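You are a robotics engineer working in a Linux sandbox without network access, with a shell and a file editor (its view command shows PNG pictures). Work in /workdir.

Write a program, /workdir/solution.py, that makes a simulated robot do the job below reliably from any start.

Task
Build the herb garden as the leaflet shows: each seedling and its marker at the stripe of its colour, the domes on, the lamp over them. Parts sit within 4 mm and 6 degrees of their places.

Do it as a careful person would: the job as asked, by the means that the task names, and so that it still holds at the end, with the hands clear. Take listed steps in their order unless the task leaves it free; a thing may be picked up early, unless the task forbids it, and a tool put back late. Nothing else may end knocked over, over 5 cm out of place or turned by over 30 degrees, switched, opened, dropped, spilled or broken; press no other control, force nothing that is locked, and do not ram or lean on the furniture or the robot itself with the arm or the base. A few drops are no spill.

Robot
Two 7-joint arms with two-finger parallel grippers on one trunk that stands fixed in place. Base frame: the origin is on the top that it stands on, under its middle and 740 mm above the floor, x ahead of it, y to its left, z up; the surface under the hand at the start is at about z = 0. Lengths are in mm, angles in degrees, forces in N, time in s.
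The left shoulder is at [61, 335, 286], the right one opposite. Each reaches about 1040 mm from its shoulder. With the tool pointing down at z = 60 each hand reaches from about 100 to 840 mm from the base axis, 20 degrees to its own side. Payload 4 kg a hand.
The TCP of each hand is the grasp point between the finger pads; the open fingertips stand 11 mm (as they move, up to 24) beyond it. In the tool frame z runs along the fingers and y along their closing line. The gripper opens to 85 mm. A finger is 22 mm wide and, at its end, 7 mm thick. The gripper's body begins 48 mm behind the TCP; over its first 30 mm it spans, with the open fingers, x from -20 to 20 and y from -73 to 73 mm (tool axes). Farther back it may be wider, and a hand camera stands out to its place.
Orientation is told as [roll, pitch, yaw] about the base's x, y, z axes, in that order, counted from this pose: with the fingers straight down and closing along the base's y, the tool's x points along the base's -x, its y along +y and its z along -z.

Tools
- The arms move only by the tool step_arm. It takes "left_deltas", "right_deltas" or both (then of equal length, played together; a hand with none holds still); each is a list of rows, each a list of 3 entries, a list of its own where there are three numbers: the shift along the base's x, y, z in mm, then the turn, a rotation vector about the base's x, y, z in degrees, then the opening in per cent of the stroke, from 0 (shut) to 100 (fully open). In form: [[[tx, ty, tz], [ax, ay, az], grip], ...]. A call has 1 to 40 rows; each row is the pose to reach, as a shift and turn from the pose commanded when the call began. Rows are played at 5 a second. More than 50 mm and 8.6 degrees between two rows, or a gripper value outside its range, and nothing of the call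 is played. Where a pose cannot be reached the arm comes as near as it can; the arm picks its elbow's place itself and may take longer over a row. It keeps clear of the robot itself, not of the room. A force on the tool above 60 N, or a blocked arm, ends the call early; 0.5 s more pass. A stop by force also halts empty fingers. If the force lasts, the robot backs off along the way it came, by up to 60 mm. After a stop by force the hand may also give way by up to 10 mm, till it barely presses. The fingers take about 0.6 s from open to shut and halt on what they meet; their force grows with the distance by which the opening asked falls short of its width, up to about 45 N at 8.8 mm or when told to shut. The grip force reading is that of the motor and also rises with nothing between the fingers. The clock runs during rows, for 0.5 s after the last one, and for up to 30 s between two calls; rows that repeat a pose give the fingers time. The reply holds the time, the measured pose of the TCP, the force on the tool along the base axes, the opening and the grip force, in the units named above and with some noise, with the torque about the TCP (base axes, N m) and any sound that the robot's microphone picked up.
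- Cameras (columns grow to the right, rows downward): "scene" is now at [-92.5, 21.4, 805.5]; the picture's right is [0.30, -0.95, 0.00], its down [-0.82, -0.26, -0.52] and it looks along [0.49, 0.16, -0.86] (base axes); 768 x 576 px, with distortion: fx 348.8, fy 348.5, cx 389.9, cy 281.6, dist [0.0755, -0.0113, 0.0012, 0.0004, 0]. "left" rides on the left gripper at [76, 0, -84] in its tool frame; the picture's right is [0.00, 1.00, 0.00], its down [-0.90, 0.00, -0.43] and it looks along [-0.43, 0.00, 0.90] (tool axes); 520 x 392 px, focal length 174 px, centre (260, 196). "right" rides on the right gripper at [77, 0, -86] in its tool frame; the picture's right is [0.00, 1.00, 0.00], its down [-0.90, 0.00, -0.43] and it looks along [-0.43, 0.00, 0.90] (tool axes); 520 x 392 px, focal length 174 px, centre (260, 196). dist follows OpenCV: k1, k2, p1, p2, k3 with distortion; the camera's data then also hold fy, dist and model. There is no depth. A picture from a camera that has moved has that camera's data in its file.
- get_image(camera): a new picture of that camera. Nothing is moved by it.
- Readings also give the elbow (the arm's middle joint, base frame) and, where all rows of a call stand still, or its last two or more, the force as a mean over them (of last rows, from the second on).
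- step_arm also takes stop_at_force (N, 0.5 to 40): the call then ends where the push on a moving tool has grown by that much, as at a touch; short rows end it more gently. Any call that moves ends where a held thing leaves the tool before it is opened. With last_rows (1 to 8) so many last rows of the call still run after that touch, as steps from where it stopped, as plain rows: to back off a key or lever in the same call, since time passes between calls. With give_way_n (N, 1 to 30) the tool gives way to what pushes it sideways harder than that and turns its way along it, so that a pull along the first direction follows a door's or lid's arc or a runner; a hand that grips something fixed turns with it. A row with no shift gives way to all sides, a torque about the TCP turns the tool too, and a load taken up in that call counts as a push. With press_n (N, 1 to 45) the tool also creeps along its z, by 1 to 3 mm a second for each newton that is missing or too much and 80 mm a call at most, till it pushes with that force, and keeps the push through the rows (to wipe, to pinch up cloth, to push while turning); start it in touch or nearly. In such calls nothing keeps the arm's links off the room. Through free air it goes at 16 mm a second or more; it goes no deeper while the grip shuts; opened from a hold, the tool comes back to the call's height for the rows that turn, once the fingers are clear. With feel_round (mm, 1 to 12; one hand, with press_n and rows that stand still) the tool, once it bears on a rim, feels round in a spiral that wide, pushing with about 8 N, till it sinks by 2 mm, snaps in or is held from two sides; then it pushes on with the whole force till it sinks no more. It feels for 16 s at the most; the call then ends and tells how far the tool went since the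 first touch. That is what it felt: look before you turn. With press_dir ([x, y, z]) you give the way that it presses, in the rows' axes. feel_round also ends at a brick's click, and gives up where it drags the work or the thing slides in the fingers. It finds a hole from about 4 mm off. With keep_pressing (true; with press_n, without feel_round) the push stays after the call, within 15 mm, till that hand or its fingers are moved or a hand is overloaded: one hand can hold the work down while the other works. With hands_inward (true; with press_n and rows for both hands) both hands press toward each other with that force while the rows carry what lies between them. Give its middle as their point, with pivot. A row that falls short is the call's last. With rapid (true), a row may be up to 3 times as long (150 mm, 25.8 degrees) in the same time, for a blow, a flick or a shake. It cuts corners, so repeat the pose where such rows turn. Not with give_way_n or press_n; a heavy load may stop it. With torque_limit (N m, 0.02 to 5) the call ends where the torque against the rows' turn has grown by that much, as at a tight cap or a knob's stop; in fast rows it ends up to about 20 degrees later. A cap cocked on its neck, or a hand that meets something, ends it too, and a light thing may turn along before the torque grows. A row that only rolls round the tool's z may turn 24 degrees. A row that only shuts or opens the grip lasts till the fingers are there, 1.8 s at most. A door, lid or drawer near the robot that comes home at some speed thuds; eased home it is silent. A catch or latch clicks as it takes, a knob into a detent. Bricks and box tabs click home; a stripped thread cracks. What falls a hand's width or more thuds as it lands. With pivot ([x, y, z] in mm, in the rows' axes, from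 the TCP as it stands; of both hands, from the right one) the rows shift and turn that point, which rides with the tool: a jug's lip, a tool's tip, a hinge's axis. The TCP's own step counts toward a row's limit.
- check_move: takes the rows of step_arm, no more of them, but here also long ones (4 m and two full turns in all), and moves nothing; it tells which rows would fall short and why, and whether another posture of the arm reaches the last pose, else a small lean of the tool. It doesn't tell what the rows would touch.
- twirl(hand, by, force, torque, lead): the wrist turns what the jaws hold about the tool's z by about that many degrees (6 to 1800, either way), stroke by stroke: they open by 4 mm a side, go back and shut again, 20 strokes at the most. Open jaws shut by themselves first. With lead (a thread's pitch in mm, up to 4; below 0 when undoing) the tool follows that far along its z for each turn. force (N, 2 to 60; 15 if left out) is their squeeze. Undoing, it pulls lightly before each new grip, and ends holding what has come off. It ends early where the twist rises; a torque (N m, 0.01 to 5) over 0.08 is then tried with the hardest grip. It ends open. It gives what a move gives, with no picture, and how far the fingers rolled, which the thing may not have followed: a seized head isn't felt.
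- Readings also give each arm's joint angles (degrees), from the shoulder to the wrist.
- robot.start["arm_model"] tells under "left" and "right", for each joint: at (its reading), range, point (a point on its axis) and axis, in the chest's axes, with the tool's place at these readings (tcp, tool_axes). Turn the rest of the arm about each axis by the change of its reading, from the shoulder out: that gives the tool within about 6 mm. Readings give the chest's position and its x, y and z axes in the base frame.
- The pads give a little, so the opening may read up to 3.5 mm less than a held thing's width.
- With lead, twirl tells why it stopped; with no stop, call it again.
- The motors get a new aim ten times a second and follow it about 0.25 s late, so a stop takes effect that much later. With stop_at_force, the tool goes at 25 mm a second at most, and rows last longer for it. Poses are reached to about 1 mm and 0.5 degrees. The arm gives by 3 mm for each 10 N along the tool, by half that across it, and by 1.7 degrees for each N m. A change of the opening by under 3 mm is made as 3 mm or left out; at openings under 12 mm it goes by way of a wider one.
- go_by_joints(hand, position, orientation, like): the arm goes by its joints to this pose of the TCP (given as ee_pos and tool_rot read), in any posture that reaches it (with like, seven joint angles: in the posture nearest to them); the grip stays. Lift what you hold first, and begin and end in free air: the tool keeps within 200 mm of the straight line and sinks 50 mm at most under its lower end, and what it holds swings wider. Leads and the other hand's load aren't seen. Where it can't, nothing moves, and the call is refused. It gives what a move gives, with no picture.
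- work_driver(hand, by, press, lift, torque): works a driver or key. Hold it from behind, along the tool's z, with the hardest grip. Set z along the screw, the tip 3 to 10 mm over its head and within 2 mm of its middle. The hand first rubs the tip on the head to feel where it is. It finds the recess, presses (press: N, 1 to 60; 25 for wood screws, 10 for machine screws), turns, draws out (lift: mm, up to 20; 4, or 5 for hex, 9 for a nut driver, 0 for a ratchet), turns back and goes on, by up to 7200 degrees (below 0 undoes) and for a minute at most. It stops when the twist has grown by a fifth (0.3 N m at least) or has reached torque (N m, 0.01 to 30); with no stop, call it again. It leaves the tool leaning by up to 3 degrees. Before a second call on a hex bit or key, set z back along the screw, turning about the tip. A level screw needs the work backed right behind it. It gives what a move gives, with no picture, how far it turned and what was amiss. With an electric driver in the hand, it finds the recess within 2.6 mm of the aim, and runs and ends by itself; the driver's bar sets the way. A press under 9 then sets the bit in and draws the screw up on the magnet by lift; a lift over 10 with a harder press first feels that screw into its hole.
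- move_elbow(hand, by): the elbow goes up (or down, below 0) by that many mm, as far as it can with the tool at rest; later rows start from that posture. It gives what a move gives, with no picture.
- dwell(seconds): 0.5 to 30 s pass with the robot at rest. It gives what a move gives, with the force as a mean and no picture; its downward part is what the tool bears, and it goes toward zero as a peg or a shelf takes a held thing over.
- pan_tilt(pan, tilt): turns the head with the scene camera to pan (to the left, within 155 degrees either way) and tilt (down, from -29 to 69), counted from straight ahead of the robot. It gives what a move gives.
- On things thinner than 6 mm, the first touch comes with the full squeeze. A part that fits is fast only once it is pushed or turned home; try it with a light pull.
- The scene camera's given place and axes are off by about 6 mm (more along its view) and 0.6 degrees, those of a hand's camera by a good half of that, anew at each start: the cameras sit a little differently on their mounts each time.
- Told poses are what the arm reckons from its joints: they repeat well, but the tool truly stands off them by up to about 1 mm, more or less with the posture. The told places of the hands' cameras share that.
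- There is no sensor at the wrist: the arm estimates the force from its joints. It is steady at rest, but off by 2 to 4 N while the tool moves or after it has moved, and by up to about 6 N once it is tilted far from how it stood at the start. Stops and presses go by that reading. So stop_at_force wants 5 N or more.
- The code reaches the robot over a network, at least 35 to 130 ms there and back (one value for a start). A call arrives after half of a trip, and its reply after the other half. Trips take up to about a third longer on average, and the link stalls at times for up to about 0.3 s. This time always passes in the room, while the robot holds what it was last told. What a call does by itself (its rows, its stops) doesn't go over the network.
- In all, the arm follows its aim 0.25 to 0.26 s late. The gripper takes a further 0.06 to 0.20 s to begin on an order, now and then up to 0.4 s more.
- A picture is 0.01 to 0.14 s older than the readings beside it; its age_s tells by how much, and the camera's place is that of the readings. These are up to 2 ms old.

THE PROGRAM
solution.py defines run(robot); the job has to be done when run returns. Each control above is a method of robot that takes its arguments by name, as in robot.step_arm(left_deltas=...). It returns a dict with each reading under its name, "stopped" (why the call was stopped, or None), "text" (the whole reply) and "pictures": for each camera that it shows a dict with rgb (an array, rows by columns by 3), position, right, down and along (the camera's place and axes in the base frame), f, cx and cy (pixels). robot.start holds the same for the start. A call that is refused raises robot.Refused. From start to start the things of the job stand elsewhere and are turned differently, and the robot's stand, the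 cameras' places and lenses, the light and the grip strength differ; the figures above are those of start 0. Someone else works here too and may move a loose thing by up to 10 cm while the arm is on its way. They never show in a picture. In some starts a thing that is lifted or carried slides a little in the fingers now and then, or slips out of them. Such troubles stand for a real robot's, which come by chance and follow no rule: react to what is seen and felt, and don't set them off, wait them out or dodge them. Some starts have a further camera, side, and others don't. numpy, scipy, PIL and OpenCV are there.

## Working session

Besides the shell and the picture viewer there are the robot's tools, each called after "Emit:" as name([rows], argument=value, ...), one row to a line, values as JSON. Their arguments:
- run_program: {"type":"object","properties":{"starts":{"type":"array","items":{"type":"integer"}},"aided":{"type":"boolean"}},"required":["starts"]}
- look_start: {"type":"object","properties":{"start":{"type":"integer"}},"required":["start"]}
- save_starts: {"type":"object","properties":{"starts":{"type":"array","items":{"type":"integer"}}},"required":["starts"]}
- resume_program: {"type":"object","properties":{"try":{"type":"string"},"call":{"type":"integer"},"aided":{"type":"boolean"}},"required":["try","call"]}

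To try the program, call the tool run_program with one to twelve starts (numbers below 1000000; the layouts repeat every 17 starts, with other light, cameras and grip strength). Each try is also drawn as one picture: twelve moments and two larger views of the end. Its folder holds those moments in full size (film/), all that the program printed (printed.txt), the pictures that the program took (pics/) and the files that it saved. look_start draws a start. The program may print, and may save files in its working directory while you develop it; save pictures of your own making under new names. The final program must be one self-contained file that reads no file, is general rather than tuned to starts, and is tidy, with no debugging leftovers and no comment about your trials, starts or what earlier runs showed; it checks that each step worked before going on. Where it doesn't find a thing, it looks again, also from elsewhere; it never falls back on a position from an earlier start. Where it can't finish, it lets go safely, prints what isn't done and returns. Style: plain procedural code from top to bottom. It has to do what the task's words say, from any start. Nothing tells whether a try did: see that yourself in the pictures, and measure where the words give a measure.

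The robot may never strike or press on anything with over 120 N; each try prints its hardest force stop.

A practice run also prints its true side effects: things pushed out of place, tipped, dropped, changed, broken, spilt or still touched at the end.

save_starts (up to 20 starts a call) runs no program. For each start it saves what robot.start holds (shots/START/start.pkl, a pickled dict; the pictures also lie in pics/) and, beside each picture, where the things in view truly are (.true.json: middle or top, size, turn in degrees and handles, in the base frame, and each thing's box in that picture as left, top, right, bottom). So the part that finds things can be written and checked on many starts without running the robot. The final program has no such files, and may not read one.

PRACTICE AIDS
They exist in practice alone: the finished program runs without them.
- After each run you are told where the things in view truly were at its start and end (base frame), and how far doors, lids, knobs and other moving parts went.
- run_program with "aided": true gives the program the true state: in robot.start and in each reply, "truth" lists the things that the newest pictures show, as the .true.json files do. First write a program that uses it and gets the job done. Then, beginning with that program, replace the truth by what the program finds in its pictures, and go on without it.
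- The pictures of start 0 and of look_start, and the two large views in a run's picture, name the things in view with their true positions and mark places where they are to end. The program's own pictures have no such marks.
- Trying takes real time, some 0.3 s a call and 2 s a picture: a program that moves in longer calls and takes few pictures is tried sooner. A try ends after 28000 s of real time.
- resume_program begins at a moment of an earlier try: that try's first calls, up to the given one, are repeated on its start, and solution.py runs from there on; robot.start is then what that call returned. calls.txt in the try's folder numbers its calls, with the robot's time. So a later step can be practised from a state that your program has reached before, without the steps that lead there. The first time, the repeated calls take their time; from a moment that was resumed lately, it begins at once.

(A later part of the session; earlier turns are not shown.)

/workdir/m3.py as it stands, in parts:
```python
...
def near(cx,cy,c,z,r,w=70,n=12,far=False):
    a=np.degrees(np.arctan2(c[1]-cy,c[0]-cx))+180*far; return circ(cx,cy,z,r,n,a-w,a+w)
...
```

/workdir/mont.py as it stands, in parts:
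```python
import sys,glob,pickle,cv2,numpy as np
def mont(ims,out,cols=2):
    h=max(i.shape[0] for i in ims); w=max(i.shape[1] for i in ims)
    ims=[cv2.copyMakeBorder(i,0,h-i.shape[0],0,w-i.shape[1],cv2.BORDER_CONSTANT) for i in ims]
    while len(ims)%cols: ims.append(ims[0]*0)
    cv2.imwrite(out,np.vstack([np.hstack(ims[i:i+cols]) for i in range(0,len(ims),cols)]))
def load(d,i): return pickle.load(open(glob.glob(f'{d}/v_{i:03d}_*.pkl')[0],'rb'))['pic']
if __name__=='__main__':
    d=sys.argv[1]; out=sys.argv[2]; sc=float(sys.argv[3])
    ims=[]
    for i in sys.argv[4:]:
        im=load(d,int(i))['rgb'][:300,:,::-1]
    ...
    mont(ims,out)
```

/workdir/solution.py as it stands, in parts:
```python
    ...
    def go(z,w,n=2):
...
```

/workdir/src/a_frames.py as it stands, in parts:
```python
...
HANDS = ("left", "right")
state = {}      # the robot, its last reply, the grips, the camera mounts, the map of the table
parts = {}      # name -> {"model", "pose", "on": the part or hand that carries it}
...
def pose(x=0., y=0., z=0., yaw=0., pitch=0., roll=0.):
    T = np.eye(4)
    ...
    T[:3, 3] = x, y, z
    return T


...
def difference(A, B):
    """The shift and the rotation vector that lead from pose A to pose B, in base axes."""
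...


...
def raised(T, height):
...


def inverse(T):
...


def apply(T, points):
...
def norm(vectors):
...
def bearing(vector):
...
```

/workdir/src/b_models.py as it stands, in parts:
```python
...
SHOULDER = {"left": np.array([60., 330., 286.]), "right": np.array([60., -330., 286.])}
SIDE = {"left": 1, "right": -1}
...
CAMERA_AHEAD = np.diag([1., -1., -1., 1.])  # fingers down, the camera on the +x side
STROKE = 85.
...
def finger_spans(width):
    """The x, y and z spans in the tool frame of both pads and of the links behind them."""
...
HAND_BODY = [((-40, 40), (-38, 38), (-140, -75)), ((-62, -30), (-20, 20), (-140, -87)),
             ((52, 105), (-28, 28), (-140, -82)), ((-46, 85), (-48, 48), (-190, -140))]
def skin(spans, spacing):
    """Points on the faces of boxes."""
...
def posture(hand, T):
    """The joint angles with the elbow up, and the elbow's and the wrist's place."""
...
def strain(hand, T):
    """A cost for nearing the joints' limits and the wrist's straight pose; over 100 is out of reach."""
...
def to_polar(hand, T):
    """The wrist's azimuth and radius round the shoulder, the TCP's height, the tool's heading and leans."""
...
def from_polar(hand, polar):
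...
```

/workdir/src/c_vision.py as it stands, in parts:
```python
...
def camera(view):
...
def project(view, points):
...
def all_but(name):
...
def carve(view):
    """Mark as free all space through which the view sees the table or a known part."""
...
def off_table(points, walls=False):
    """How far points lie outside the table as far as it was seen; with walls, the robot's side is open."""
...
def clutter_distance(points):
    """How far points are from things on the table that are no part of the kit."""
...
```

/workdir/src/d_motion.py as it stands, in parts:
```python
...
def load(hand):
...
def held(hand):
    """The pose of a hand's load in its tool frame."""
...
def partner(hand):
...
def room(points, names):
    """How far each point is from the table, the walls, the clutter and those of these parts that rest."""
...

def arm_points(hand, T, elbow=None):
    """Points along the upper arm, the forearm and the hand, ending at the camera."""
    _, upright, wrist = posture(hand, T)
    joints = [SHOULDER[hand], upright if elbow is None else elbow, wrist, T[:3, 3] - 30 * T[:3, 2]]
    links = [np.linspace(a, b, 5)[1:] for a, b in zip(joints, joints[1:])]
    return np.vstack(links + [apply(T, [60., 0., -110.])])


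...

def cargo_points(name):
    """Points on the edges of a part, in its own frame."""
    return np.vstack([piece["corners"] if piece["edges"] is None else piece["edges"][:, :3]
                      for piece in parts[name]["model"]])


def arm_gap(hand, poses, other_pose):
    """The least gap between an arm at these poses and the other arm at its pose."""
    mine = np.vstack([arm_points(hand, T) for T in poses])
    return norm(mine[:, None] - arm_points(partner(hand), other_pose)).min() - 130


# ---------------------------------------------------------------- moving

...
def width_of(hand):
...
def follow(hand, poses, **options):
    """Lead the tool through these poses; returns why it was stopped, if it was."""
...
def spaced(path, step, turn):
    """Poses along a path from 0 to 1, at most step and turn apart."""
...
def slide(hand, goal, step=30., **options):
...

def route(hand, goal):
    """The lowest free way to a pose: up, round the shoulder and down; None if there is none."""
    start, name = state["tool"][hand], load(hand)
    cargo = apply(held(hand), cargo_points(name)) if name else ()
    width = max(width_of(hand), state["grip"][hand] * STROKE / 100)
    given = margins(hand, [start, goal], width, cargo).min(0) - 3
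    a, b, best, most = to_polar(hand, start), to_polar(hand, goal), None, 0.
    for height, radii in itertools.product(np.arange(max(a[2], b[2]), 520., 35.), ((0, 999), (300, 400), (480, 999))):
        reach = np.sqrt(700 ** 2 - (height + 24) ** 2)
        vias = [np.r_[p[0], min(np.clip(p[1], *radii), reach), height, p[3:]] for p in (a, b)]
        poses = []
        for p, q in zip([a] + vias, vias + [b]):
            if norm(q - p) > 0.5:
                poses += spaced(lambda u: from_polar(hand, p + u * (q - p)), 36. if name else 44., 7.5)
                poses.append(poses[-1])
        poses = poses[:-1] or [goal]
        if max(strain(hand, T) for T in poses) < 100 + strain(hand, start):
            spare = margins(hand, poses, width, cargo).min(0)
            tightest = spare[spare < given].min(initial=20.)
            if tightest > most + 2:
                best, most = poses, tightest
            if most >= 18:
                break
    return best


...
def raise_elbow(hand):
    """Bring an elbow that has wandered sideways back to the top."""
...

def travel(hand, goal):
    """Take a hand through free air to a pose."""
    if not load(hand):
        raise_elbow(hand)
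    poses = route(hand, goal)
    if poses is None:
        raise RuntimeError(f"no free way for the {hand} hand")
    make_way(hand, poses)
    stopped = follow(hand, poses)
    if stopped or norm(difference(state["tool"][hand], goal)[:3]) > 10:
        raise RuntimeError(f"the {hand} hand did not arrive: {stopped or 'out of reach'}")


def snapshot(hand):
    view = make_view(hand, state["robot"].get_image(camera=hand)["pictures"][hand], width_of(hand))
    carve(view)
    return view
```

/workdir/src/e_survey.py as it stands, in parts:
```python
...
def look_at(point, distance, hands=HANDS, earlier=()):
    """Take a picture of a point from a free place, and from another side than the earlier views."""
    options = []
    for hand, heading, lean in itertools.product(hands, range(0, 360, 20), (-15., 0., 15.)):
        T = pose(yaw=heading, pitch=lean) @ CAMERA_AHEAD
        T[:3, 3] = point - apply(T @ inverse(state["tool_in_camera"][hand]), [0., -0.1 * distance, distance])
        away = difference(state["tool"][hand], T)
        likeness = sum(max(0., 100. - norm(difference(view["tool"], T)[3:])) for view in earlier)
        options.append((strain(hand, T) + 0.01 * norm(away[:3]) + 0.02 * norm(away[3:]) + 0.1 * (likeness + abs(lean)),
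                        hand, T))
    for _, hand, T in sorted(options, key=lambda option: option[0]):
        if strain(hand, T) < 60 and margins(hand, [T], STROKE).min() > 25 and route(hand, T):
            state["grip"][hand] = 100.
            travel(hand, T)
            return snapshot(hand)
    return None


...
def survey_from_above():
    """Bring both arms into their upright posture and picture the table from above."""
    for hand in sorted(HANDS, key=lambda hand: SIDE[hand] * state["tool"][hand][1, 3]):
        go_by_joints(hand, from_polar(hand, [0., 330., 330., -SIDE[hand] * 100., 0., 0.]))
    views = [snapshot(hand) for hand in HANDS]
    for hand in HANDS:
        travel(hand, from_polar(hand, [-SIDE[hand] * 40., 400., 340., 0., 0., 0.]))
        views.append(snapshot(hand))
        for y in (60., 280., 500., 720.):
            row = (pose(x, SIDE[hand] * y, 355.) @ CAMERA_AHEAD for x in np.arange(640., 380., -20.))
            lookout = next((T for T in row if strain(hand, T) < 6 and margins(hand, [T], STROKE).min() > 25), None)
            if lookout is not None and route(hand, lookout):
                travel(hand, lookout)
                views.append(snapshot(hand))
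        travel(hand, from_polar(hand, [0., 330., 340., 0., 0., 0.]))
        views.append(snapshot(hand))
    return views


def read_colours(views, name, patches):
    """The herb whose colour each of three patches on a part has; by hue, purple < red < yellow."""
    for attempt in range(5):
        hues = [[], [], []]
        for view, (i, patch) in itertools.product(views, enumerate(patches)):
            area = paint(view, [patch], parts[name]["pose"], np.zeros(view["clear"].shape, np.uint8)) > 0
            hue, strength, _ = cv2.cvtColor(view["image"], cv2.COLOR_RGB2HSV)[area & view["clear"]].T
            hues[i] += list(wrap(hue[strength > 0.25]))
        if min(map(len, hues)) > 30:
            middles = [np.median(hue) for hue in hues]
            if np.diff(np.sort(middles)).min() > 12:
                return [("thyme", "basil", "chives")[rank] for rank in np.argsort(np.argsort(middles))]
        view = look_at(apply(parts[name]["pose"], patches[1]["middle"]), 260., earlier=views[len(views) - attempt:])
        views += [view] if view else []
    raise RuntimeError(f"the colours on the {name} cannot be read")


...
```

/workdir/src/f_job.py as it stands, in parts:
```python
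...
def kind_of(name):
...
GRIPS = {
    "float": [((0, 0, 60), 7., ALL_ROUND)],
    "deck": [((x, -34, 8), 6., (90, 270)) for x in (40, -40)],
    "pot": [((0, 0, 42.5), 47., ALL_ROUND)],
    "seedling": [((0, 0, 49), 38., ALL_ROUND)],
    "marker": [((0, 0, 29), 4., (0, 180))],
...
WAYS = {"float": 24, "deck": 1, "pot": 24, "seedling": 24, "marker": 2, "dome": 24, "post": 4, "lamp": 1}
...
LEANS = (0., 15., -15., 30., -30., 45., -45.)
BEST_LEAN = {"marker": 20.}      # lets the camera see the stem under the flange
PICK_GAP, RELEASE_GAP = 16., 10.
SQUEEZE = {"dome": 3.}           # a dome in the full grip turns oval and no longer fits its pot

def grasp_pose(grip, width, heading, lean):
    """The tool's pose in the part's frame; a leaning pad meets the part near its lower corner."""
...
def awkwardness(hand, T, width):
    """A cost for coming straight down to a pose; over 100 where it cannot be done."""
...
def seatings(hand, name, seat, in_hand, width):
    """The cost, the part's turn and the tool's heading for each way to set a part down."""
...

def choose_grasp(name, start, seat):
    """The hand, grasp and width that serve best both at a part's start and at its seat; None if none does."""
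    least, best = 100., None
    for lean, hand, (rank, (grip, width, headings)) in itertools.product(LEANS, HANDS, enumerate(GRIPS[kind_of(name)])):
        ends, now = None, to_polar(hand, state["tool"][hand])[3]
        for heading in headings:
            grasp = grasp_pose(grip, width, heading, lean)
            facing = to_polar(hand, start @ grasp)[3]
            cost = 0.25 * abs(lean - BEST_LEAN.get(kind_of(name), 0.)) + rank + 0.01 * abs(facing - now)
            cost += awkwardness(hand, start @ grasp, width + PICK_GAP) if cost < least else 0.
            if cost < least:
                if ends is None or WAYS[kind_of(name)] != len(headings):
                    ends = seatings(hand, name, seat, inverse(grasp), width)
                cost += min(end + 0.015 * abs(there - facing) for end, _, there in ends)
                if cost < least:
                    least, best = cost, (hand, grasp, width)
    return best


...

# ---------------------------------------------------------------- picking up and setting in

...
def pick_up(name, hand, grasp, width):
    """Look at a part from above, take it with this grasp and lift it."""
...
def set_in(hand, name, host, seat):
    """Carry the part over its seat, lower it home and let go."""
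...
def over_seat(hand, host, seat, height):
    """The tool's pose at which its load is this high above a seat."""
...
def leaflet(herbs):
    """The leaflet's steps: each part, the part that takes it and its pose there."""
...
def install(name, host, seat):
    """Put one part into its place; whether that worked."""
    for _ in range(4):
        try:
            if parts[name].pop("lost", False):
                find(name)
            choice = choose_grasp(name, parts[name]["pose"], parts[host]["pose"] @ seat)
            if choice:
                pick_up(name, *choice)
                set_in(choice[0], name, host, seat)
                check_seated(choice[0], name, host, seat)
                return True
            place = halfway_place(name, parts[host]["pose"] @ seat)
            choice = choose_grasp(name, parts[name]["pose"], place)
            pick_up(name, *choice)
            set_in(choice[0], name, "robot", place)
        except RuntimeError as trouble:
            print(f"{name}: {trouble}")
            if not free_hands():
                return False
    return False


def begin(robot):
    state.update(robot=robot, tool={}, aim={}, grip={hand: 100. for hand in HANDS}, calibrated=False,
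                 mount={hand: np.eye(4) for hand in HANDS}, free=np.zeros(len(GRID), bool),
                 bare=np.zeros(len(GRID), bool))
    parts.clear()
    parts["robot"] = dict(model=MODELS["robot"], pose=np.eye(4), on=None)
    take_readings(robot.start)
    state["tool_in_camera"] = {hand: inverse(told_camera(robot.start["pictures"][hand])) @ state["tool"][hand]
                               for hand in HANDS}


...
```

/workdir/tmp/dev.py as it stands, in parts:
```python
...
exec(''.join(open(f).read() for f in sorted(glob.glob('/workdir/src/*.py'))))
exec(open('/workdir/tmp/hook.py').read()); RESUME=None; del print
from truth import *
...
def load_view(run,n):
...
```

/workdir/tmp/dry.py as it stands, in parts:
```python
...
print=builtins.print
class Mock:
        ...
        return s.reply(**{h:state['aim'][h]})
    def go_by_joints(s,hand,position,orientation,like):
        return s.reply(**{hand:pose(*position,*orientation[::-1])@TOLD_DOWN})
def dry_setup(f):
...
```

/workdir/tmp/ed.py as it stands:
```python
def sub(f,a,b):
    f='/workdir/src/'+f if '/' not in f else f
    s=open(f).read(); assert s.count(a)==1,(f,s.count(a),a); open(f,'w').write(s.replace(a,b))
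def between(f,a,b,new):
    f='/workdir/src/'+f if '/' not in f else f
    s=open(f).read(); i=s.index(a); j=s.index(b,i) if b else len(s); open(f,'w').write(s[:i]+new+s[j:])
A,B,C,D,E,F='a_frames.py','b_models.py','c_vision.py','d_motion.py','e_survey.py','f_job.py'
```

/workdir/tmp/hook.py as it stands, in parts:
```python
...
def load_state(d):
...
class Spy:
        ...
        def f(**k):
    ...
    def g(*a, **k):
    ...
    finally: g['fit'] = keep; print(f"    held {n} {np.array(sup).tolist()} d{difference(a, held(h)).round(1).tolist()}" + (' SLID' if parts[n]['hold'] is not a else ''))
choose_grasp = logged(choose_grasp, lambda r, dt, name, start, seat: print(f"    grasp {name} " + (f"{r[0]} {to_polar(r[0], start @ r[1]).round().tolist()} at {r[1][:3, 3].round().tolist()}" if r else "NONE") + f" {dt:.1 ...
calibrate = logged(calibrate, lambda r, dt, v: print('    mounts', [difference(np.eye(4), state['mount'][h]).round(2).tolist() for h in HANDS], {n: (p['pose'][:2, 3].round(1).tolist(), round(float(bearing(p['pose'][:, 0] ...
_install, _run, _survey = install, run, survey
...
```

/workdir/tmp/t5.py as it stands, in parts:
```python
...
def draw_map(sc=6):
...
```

View /workdir/tmp/a.png

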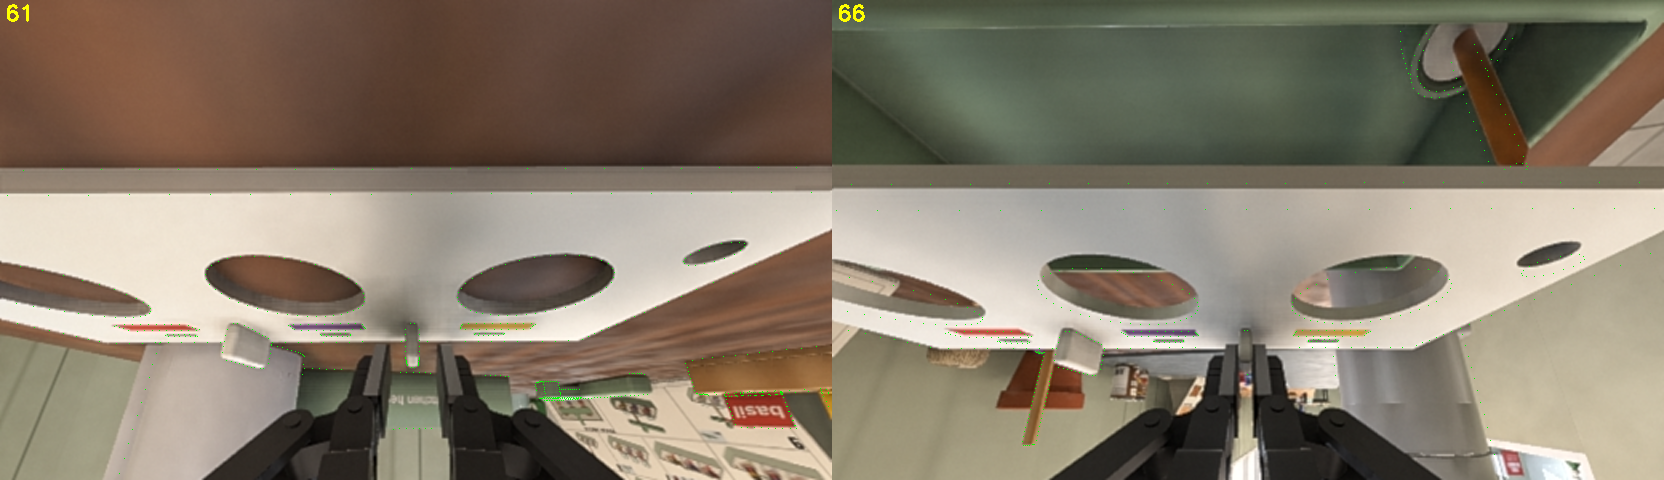

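```bash
cd /workdir && cp -r src src_bak1 && python3 - <<'E'
exec(open('tmp/ed.py').read())
between(D,'def arm_points(','def cargo_points','''def arm_points(hand, T):
    """Points along the upper arm, the forearm and the hand, ending at the camera."""
    joints = [SHOULDER[hand], *posture(hand, T)[1:], T[:3, 3] - 30 * T[:3, 2]]
    links = [np.linspace(a, b, 5)[1:] for a, b in zip(joints, joints[1:])]
    return np.vstack(links + [apply(T, [60., 0., -110.])])


def margins(hand, poses, width, cargo=()):
    """For each tool pose, the room to spare at many points of the hand, its cargo and the arm.

    The other arm is taken to be at its resting pose.
    """
    pads, links = finger_spans(width)
    groups = [(skin(pads, 8), 0.), (skin(links, 14), 3.), (skin(HAND_BODY, 20), 9.), (np.reshape(cargo, (-1, 3)), 0.)]
    points = np.vstack([group for group, _ in groups])
    needs = np.concatenate([np.full(len(group), need) for group, need in groups])
    spare = room(np.vstack([apply(T, points) for T in poses]), parts).reshape(len(poses), -1) - needs
    arms, other = np.vstack([arm_points(hand, T)[3:] for T in poses]), partner(hand)
    rival = np.vstack([arm_points(other, state["rest"][other]), SHOULDER[other], SHOULDER[other] - [0., 0., 100.]])
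    around = np.minimum(clutter_distance(arms), -off_table(arms, walls=True)).reshape(len(poses), -1)[:, :7] - 65
    apart = np.minimum(norm(arms[:, None] - rival).min(1) - 140, norm(arms[:, :2]) - 85).reshape(len(poses), -1)
    return np.hstack([spare, around, apart])


def choose_rest(hand):
    """Give an arm the free resting pose that lies farthest out on its own side."""
    for azimuth in range(50, -1, -5):
        state["rest"][hand] = from_polar(hand, [SIDE[hand] * azimuth, 290., 340., SIDE[hand] * -60., 0., 0.])
        if margins(hand, [state["rest"][hand]], STROKE).min() > 10:
            return


''')
between(D,'def arm_gap','# ---------------------------------------------------------------- moving','')
between(D,'def route(','def go_by_joints','''def route(hand, start, goal, width=STROKE, cargo=()):
    """The lowest free way between two poses: up, round the shoulder and down; None if there is none."""
    given = margins(hand, [start, goal], width, cargo).min(0) - 3
    a, b, best, most = to_polar(hand, start), to_polar(hand, goal), None, 0.
    for height, radii in itertools.product(np.arange(max(a[2], b[2]), 520., 35.), ((0, 999), (300, 400), (480, 999))):
        reach = np.sqrt(715 ** 2 - (height + 24) ** 2)
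        vias = [np.r_[p[0], min(np.clip(p[1], *radii), reach), height, p[3:]] for p in (a, b)]
        poses = []
        for p, q in zip([a] + vias, vias + [b]):
            if norm(q - p) > 0.5:
                poses += spaced(lambda u: from_polar(hand, p + u * (q - p)), 36. if len(cargo) else 44., 7.5)
                poses.append(poses[-1])
        poses = poses[:-1] or [goal]
        if max(strain(hand, T) for T in poses) < 100 + strain(hand, start):
            spare = margins(hand, poses, width, cargo).min(0)
            tightest = spare[spare < given].min(initial=20.)
            if tightest > most + 2:
                best, most = poses, tightest
            if most >= 18:
                break
    return best


def way_to(hand, goal):
    """The route of a hand as it now stands, with its load."""
    cargo = apply(held(hand), cargo_points(load(hand))) if load(hand) else ()
    return route(hand, state["tool"][hand], goal, max(width_of(hand), state["grip"][hand] * STROKE / 100), cargo)


''')
between(D,'def travel(','def snapshot','''def go(hand, goal):
    if not load(hand):
        raise_elbow(hand)
    poses = way_to(hand, goal)
    if poses is None:
        raise RuntimeError(f"no free way for the {hand} hand")
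    stopped = follow(hand, poses)
    if stopped or norm(difference(state["tool"][hand], goal)[:3]) > 10:
        raise RuntimeError(f"the {hand} hand did not arrive: {stopped or 'out of reach'}")


def rests(hand):
    return norm(difference(state["tool"][hand], state["rest"][hand])) < 15


def retire(hand):
    if not rests(hand):
        go(hand, state["rest"][hand])


def travel(hand, goal):
    """Take a hand through free air to a pose, once the other one is at rest."""
    retire(partner(hand))
    go(hand, goal)


''')
sub(E,'margins(hand, [T], STROKE).min() > 25 and route(hand, T):','margins(hand, [T], STROKE).min() > 25 and route(hand, state["tool"][hand], T):')
between(E,'    for hand in sorted(HANDS, key','def read_colours','''    for hand in sorted(HANDS, key=lambda hand: SIDE[hand] * state["tool"][hand][1, 3]):
        state["rest"][hand] = from_polar(hand, [0., 330., 330., -SIDE[hand] * 100., 0., 0.])
        go_by_joints(hand, state["rest"][hand])
    views = [snapshot(hand) for hand in HANDS]
    for hand in HANDS:
        travel(hand, from_polar(hand, [-SIDE[hand] * 40., 400., 340., 0., 0., 0.]))
        views.append(snapshot(hand))
        for y in (60., 280., 500., 720.):
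            row = (pose(x, SIDE[hand] * y, 355.) @ CAMERA_AHEAD for x in np.arange(640., 380., -20.))
            lookout = next((T for T in row if strain(hand, T) < 6 and margins(hand, [T], STROKE).min() > 25), None)
            if lookout is not None and way_to(hand, lookout):
                travel(hand, lookout)
                views.append(snapshot(hand))
        state["rest"][hand] = from_polar(hand, [0., 330., 340., 0., 0., 0.])
        retire(hand)
        views.append(snapshot(hand))
    return views


''')
sub(E,'''        carve(view)
    for spot in''','''        carve(view)
    for hand in HANDS:
        choose_rest(hand)
    for spot in''')
sub(F,'tool={}, aim={},','tool={}, aim={}, rest={},')
sub(F,'BEST_LEAN = {"marker": 20.}      # lets the camera see the stem under the flange','BEST_LEAN = {"marker": 20., "deck": -8.}        # let the camera see under the flange and past the deck')
between(F,'def choose_grasp','# ---------------------------------------------------------------- picking up','''def choose_grasp(name, start, seat, least=100.):
    """The cost, hand, grasp and width that serve best at a part's start, on its way and at its seat, or None."""
    best, kind = None, kind_of(name)
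    for lean, hand, (rank, (grip, width, headings)) in itertools.product(LEANS, HANDS, enumerate(GRIPS[kind])):
        ends, now, options = None, to_polar(hand, state["tool"][hand])[3], []
        for heading in headings:
            grasp, off = grasp_pose(grip, width, heading, lean), abs(lean - BEST_LEAN.get(kind, 0.))
            facing = to_polar(hand, start @ grasp)[3]
            cost = 0.15 * off + 0.004 * off ** 2 + rank + rests(hand) + 0.01 * abs(facing - now)
            cost += awkwardness(hand, start @ grasp, width + PICK_GAP) if cost < least else 0.
            if cost < least:
                if ends is None or WAYS[kind] != len(headings):
                    ends, first = seatings(hand, name, seat, inverse(grasp), width), grasp
                end, turn = min((end + 0.015 * abs(there - facing), turn) for end, turn, there in ends)
                options.append((cost + end, grasp, seat @ pose(yaw=turn) @ first))
        cost, grasp, end = min(options, key=lambda option: option[0], default=(least, None, None))
        if cost < least and route(hand, state["rest"][hand], raised(start @ grasp, 70.), width + PICK_GAP):
            if route(hand, raised(start @ grasp, 70.), raised(end, 70.), width, apply(inverse(grasp), cargo_points(name))):
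                least, best = cost, (cost, hand, grasp, width)
    return best


def free_places(name, near):
    """Poses at which a part could stand on the table with room all round, the nearest first."""
    footprint, others = cargo_points(name) * [1, 1, 0] + [0., 0., 25.], all_but(name)
    spots = sorted(itertools.product(np.arange(140., 560., 60.), np.arange(-660., 700., 60.)),
                   key=lambda spot: norm(spot - near[:2]))
    places = (pose(x, y, 0., yaw) for x, y in spots for yaw in np.arange(0., 360. / WAYS[kind_of(name)], 45.))
    return (place for place in places if room(apply(place, footprint), others).min() > 24)


def plan_move(name, seat):
    """The grasp for a part's next move, and a place on the table if it is better taken anew from there."""
    start = parts[name]["pose"]
    best, via = choose_grasp(name, start, seat), None
    least = best[0] - DETOUR if best else 200.
    for place in itertools.islice(free_places(name, (2 * start[:3, 3] + seat[:3, 3]) / 3), 60):
        if least < 12 or parts[name]["on"] == "rack":
            break
        second = choose_grasp(name, place, seat, min(least - 3, 100.))
        first = second and choose_grasp(name, start, place, min(least - second[0], 100.))
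        if first:
            least, best, via = first[0] + second[0], first, place
    if best is None:
        raise RuntimeError("no hand can take it to its place")
    return best[1:], via


''')
sub(F,'PICK_GAP, RELEASE_GAP = 16., 10.','PICK_GAP, RELEASE_GAP = 16., 10.\nDETOUR = 12.                                    # the cost of setting a part down on its way')
between(F,'            choice = choose_grasp(name, parts[name]["pose"], parts[host]','        except RuntimeError','''            (hand, grasp, width), via = plan_move(name, parts[host]["pose"] @ seat)
            pick_up(name, hand, grasp, width)
            if via is None:
                set_in(hand, name, host, seat)
                check_seated(hand, name, host, seat)
                return True
            set_in(hand, name, "robot", via)
''')
s=open('tmp/hook.py').read()
i=s.index('choose_grasp = logged'); j=s.index('calibrate = logged')
s=s[:i]+'''def plan_move(name, seat, f=plan_move):
    t = time.time(); r = f(name, seat); (h, g, w), via = r; c = choose_grasp(name, parts[name]['pose'], seat if via is None else via)
    print(f"    grasp {name} c{c[0]:.0f} {h} {to_polar(h, parts[name]['pose'] @ g).round().astype(int).tolist()} at {g[:3, 3].round().astype(int).tolist()} {time.time() - t:.1f}s" + ('' if via is None else f" VIA {via[:3, 3].round().tolist()} {bearing(via[:, 0]):.0f}"))
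    return r
'''+s[j:]
open('tmp/hook.py','w').write(s)
E
cat >> tmp/dry.py <<'E'
def snapshot(hand): return dict(hand=hand)
def spot(view,name): return True
def review(*a): pass
def measure_load(v): pass
def check_seated(*a): return True
def holds(h): return True
def lower_home(hand,host,seat,depth): slide(hand,over_seat(hand,host,seat,0.))
def dry(run,only=None):
    d=dry_setup(run+'/s_float.pkl')
    if 'rest' not in state:
        state['rest']={h:from_polar(h,[0,330,340,0,0,0]) for h in HANDS}
    for h in HANDS: choose_rest(h)
    print(run,'rest',[to_polar(h,state['rest'][h])[0].round() for h in HANDS])
    for n,h,t in leaflet(d['herbs']):
        if not _install(n,h,t): print('FAILED',n); break
    print('  sim',round(state['robot'].t))
if __name__=='__main__' and len(sys.argv)>1 and sys.argv[0].endswith('dry.py'):
    for r in sys.argv[1:]: dry(r)
E
(timeout 550 python3 tmp/dry.py runs/019_start3[4-9] > tmp/o1.txt 2>&1 &  timeout 550 python3 tmp/dry.py runs/019_start4* > tmp/o2.txt 2>&1; wait); cat tmp/o1.txt tmp/o2.txt | grep -vE "grasp .* c[0-9] [^V]*$"
```

```text
runs/019_start34 rest [np.float64(50.0), np.float64(-15.0)]
    grasp deck c24 left [74, 312, 34, 4, 15, 0] at [40, -37, 34] 15.6s
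  sim 388
runs/019_start35 rest [np.float64(35.0), np.float64(-50.0)]
    grasp float c13 left [-16, 482, 87, -61, 30, 0] at [2, -7, 87] 3.0s
    grasp deck c12 right [72, 589, 34, -78, 15, 0] at [40, -31, 34] 0.7s
    grasp pot 1 c10 left [-73, 652, 66, -43, -15, 0] at [1, 2, 66] 3.7s
  sim 417
runs/019_start36 rest [np.float64(50.0), np.float64(-30.0)]
    grasp deck c25 left [67, 284, 34, 29, 30, 0] at [40, -27, 35] 4.1s
    grasp pot 3 c11 right [-24, 327, 67, 11, 30, 0] at [5, -1, 67] 2.4s
    grasp thyme seedling c10 left [-68, 530, 74, 106, 15, 0] at [2, 1, 74] 2.3s
    grasp chives marker c12 left [-12, 391, 63, -106, 30, 0] at [7, 0, 55] 0.2s
  sim 422
runs/019_start37 rest [np.float64(0.0), np.float64(-50.0)]
  sim 391
runs/019_start38 rest [np.float64(45.0), np.float64(-50.0)]
    grasp deck c10 left [15, 352, 35, 3, 15, 0] at [40, -37, 34] 2.2s
    grasp thyme seedling c35 right [1, 270, 73, 78, 45, 0] at [0, 12, 73] 85.5s
  sim 397
runs/019_start39 rest [np.float64(50.0), np.float64(-50.0)]
    grasp float c13 right [80, 468, 87, -97, 30, 0] at [7, -2, 87] 6.9s
    grasp deck c12 right [72, 599, 34, -73, 15, 0] at [40, -31, 34] 2.5s
    grasp pot 2 c16 right [78, 278, 66, -13, 30, 0] at [3, 5, 67] 3.6s
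pot 3: no hand can take it to its place
pot 3: no hand can take it to its place
pot 3: no hand can take it to its place
pot 3: no hand can take it to its place
FAILED pot 3
  sim 100
runs/019_start40 rest [np.float64(0.0), np.float64(-50.0)]
    grasp pot 2 c13 right [-22, 281, 66, -3, 30, 0] at [5, -3, 67] 1.6s
  sim 379
runs/019_start41 rest [np.float64(50.0), np.float64(-5.0)]
    grasp pot 3 c10 left [-75, 494, 66, 100, 15, 0] at [2, 1, 66] 5.7s
  sim 408
runs/019_start42 rest [np.float64(50.0), np.float64(-30.0)]
    grasp deck c10 left [32, 295, 34, -52, 15, 0] at [-40, -31, 34] 1.4s
    grasp pot 1 c10 left [-75, 622, 66, -24, -15, 0] at [1, 2, 66] 6.8s
  sim 408
runs/019_start43 rest [np.float64(0.0), np.float64(-50.0)]
  sim 384
runs/019_start44 rest [np.float64(50.0), np.float64(-5.0)]
    grasp float c11 left [55, 300, 87, -6, 30, 0] at [2, 7, 87] 0.8s
  sim 374
runs/019_start45 rest [np.float64(50.0), np.float64(-15.0)]
    grasp deck c18 left [71, 281, 35, 15, 15, 0] at [-40, -37, 34] 29.6s VIA [260.0, 600.0, 0.0] -90
    grasp deck c14 left [35, 400, 35, -35, 30, 0] at [40, -27, 35] 0.4s
    grasp pot 1 c10 left [-57, 468, 66, 88, 30, 0] at [5, 3, 67] 2.9s
    grasp basil marker c22 left [-11, 341, 62, -79, 45, 0] at [13, 0, 54] 0.9s
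    grasp thyme marker c14 left [19, 351, 63, -108, 30, 0] at [7, 0, 55] 0.4s
  sim 433
```

```bash
cd /workdir && cat > tmp/t4.py <<'E'
exec(open('/workdir/tmp/dry.py').read())
def why(hand,T,width):
    pads, links = finger_spans(width); n=np.cumsum([len(skin(pads,8)),len(skin(links,14)),len(skin(HAND_BODY,20)),7])
    m=margins(hand,[raised(T,h) for h in(0,6,35,90,150)],width)
    return f"{to_polar(hand,T).round().astype(int).tolist()} q{posture(hand,T)[0].round().astype(int).tolist()} st{strain(hand,T):.0f}/{strain(hand,raised(T,90)):.0f} "+' '.join(f'{g[0].min():.0f}/{g[1:].min():.0f}' for g in np.split(m,n,axis=1))
def explain(name,seat,most=8):
    out=[]
    for hand in HANDS:
      for grip,width,headings in GRIPS[kind_of(name)]:
        for heading in headings:
          for lean in LEANS:
            g=grasp_pose(grip,width,heading,lean); T=parts[name]['pose']@g
            if strain(hand,T)<200: out.append((awkwardness(hand,T,width+PICK_GAP)+abs(lean)*.01,hand,heading,lean,T,width,g))
    for c,hand,heading,lean,T,width,g in sorted(out,key=lambda o:o[0])[:most]:
        print(round(c),hand,heading,lean,why(hand,T,width+PICK_GAP),'seat',round(min(seatings(hand,name,seat,inverse(g),width))[0]),'route',bool(route(hand,state['rest'][hand],raised(T,70),width+16)))
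if __name__=='__main__':
    d=dry_setup(sys.argv[1])
    if 'rest' not in state:
        state['rest']={h:from_polar(h,[0,330,340,0,0,0]) for h in HANDS}
        for h in HANDS: choose_rest(h)
    print(state['table'].round(2).tolist())
    for name,host,seat in leaflet(d['herbs']):
        if name in sys.argv[2:]: print(name,parts[name]['pose'][:2,3].round()); explain(name,parts[host]['pose']@seat)
E
python3 tmp/t4.py runs/019_start39/s_float.pkl "pot 3"; python3 tmp/t4.py runs/019_start38/s_thyme_seedling.pkl "thyme seedling"; cat tmp/t5.py
```

```text
[[-0.0, -1.0, -795.0], [1.0, -0.0, -705.0], [-1.0, 0.0, -165.0], [-0.0, 1.0, -645.0]]
pot 3 [  23. -427.]
116 right 15 45.0 [-38, 239, 65, 25, 45, 0] q[-38, 43, 0, 146, 30, 37, -6] st116/11 5/8 -13/-13 12/9 4/2 353/307 seat 124 route False
117 right 330 30.0 [-78, 238, 67, 20, 30, 0] q[-78, 31, 0, 145, 18, 34, 3] st115/6 4/8 17/-9 -16/-16 -58/-62 361/266 seat 1 route False
122 left 165 15.0 [-98, 708, 66, -125, 15, 0] q[98, 71, 0, 29, 13, 71, 122] st5/113 5/7 -24/-24 -8/-8 69/59 -50/-55 seat 5 route False
122 left 345 -15.0 [-98, 708, 66, 55, -15, 0] q[98, 71, 0, 29, 13, 71, -58] st5/113 5/7 -24/-24 -9/-9 69/59 -50/-55 seat 123 route False
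122 right 345 30.0 [-69, 222, 67, 26, 30, 0] q[-69, 30, 0, 148, 25, 31, 1] st120/9 5/8 5/-10 -7/-16 -42/-44 358/250 seat 1 route False
123 left 120 30.0 [-94, 598, 67, -174, 30, 0] q[94, 56, 0, 71, 8, 23, 168] st114/116 5/8 -25/-25 -53/-53 129/119 -91/-96 seat 0 route False
124 left 105 15.0 [-92, 677, 66, 169, 15, 0] q[92, 64, 0, 45, -4, 56, -167] st114/116 5/8 6/6 -52/-52 81/72 -105/-119 seat 5 route False
126 left 90 45.0 [-83, 559, 65, 145, 45, 0] q[83, 56, 0, 82, -85, 24, -69] st121/0 5/8 -39/-39 -52/-52 170/148 -109/-115 seat 118 route False
[[-0.0, -1.0, -795.0], [1.0, -0.0, -795.0], [-1.0, 0.0, -60.0], [-0.0, 1.0, -630.0]]
thyme seedling [ 287. -550.]
17 right 90 45.0 [1, 271, 73, 78, 45, 0] q[1, 40, 0, 140, 78, 45, -1] st16/4 8/8 20/13 48/18 89/62 377/275 seat 0 route True
113 right 180 -30.0 [-33, 459, 74, -158, -30, 0] q[-33, 42, 0, 104, 12, 63, -166] st113/11 8/-8 -10/-10 -16/-16 -72/-72 480/404 seat 0 route False
114 right 105 -45.0 [-62, 512, 73, 156, -45, 0] q[-62, 51, 0, 93, -17, 78, 166] st113/10 8/-8 -10/-11 -16/-16 -72/-72 566/497 seat 3 route False
115 right 135 0.0 [-44, 316, 72, 168, 0, 0] q[-44, 26, 0, 129, 0, 25, 168] st115/115 8/-6 -0/-11 -16/-16 -56/-61 410/295 seat 0 route False
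115 right 120 -30.0 [-53, 466, 74, 162, -30, 0] q[-53, 42, 0, 102, -10, 65, 169] st115/113 8/-8 -10/-11 -16/-16 -72/-72 516/435 seat 0 route False
116 right 255 -45.0 [-2, 328, 73, -114, -45, 0] q[-2, 41, 0, 130, 59, 49, -169] st115/4 8/7 20/-0 11/-16 79/51 394/300 seat 3 route False
116 right 45 -45.0 [-84, 351, 73, 118, -45, 0] q[-84, 42, 0, 125, -52, 52, 166] st113/4 8/-8 -10/-10 -16/-16 -72/-72 532/397 seat 3 route False
116 right 165 -15.0 [-40, 395, 74, -165, -15, 0] q[-40, 33, 0, 115, 5, 47, -169] st116/114 8/-8 -10/-11 -16/-16 -67/-72 447/356 seat 0 route False
exec(open('/workdir/tmp/dev.py').read())
def draw_map(sc=6):
    clutter_distance(np.zeros((1,3)))
    h=(state['clutter']<0).sum(2)*CELL
    im=cv2.applyColorMap(np.clip(h/315*255,0,255).astype(np.uint8),cv2.COLORMAP_JET); im[h==0]=(255,255,255)
    off=(off_table(GRID)>0).reshape(GRID_SHAPE)[:,:,0]; im[off]=(160,160,160)
    im=cv2.resize(im,None,fx=sc,fy=sc,interpolation=cv2.INTER_NEAREST)
    for n,p in parts.items():
        P=apply(p['pose'],corners_of(p['model']))[:,:2]; q=((P-GRID_CORNER[:2])/CELL+.5)*sc
        cv2.polylines(im,[cv2.convexHull(q[:,::-1].astype(np.int32))],True,(0,0,0),1)
    return np.ascontiguousarray(im[::-1,::-1])
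if __name__=='__main__':
    load_state(pickle.load(open(sys.argv[1],'rb'))); cv2.imwrite('tmp/map.png',draw_map(7))
```

```bash
cd /workdir && cat > tmp/t5b.py <<'E'
exec(open('/workdir/tmp/t5.py').read().split("if __name__")[0])
ims=[]
for f in sys.argv[1:]:
    load_state(pickle.load(open(f,'rb'))); ims.append(draw_map(5))
mont(ims,'tmp/a.png',2)
E
python3 tmp/t5b.py runs/019_start39/s_float.pkl runs/019_start38/s_thyme_seedling.pkl runs/019_start45/s_float.pkl runs/019_start36/s_float.pkl; python3 -c "
import cv2,numpy as np
a=cv2.imread('/workdir/tmp/a.png'); b=np.hstack([cv2.resize(cv2.imread(f'/workdir/shots/{s}/pics/000_scene.png'),(a.shape[1]//2,a.shape[1]*3//8)) for s in (5,4)]); cv2.imwrite('/workdir/tmp/a.png',np.vstack([b,a[:,:b.shape[1]]]))"
```

```text
(no output)
```

View /workdir/tmp/a.png

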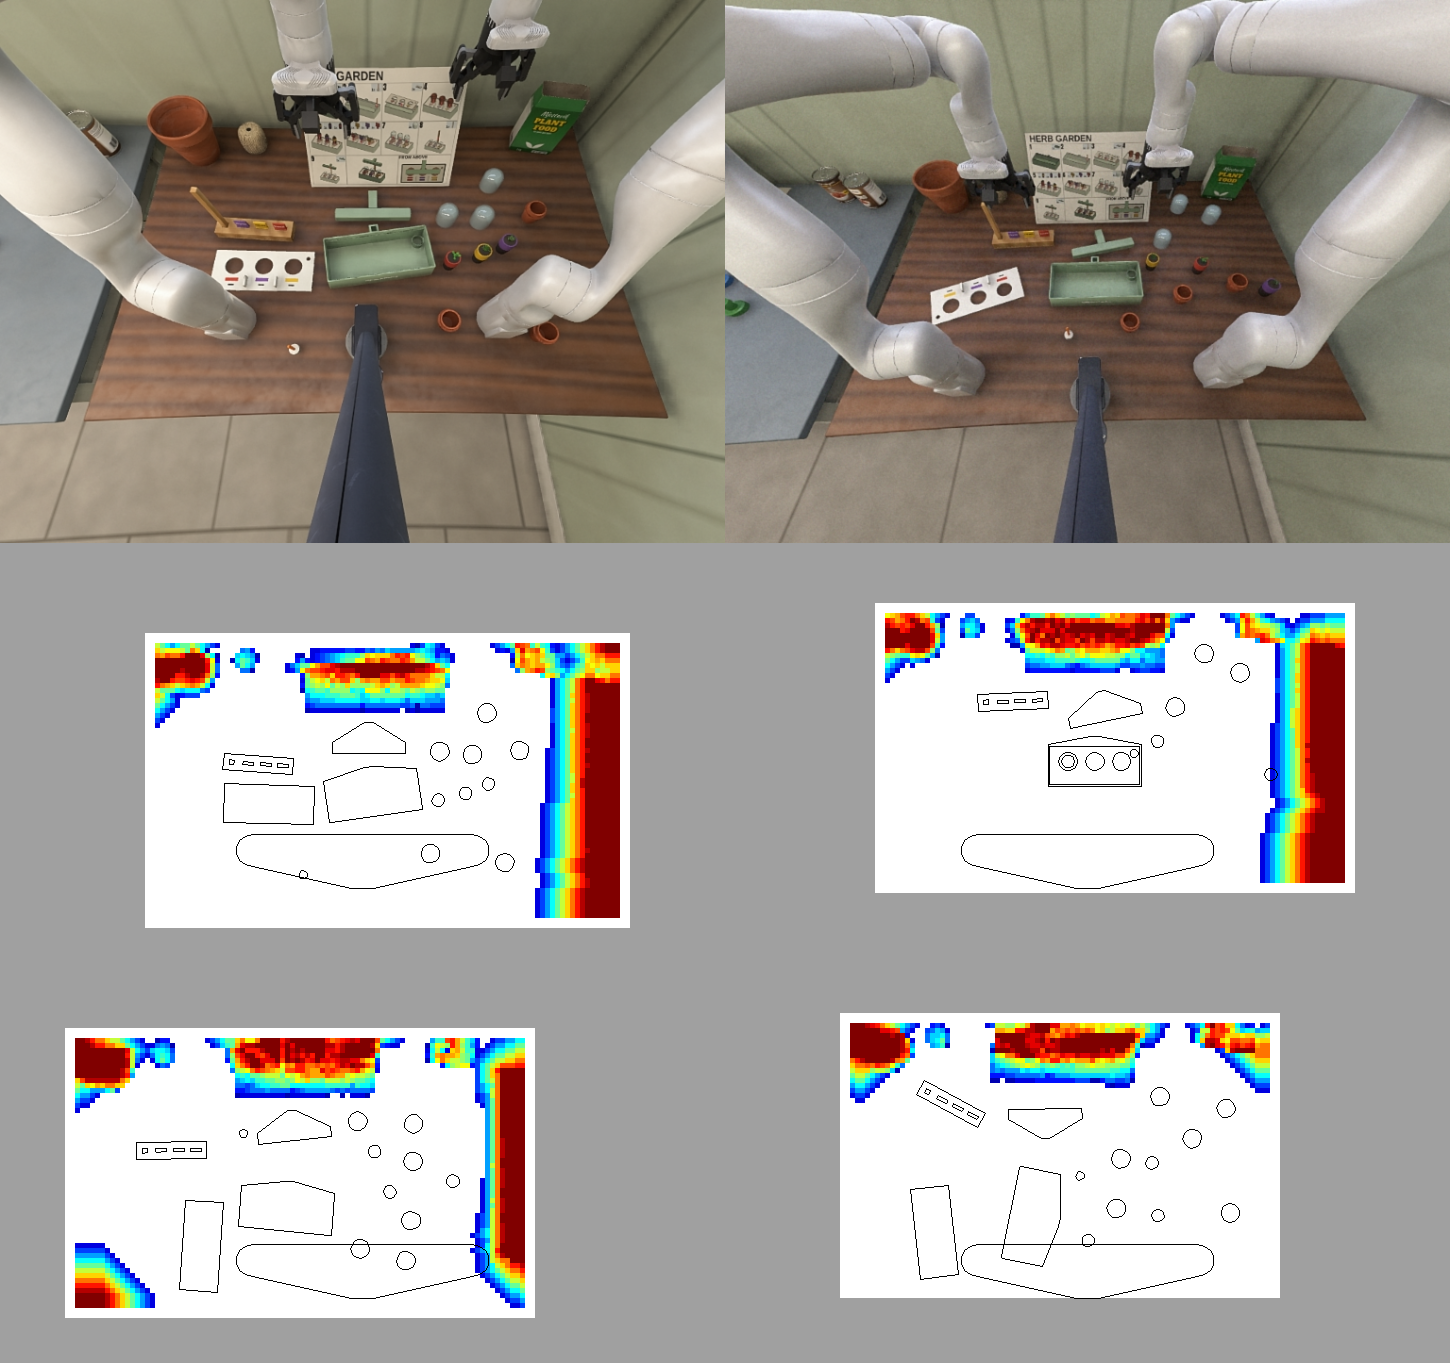

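```bash
cd /workdir && cat > tmp/t10.py <<'E'
exec(open('/workdir/tmp/dev.py').read())
ims=[]
for run in sys.argv[1:]:
    k=0
    for f in sorted(glob.glob(run+'/v_00[0-3]*.pkl')):
        v=load_view(run,int(f[-8:-4]))
        if v['hand']=='right' and v['tool'][1,3]<-250 and k<3:
            k+=1
            im=v['image'][:,:,::-1].astype(np.uint8).copy(); m=im.copy(); m[v['masks']['table']]=(255,0,255)
            for y in range(-400,-1000,-100):
                P=project(v,np.array([[x,y,0.] for x in range(0,700,10)]))
                for u in P: cv2.circle(im,(int(u[0]),int(u[1])),0,(0,255,0),-1)
            cv2.putText(im,f[-8:-4]+str(v['tool'][:3,3].round()),(5,15),0,.5,(0,255,255),1)
            ims.append(np.vstack([im,m]))
mont(ims,'tmp/a.png',3)
E
python3 tmp/t10.py runs/019_start39 runs/019_start38
```

```text
(no output)
```

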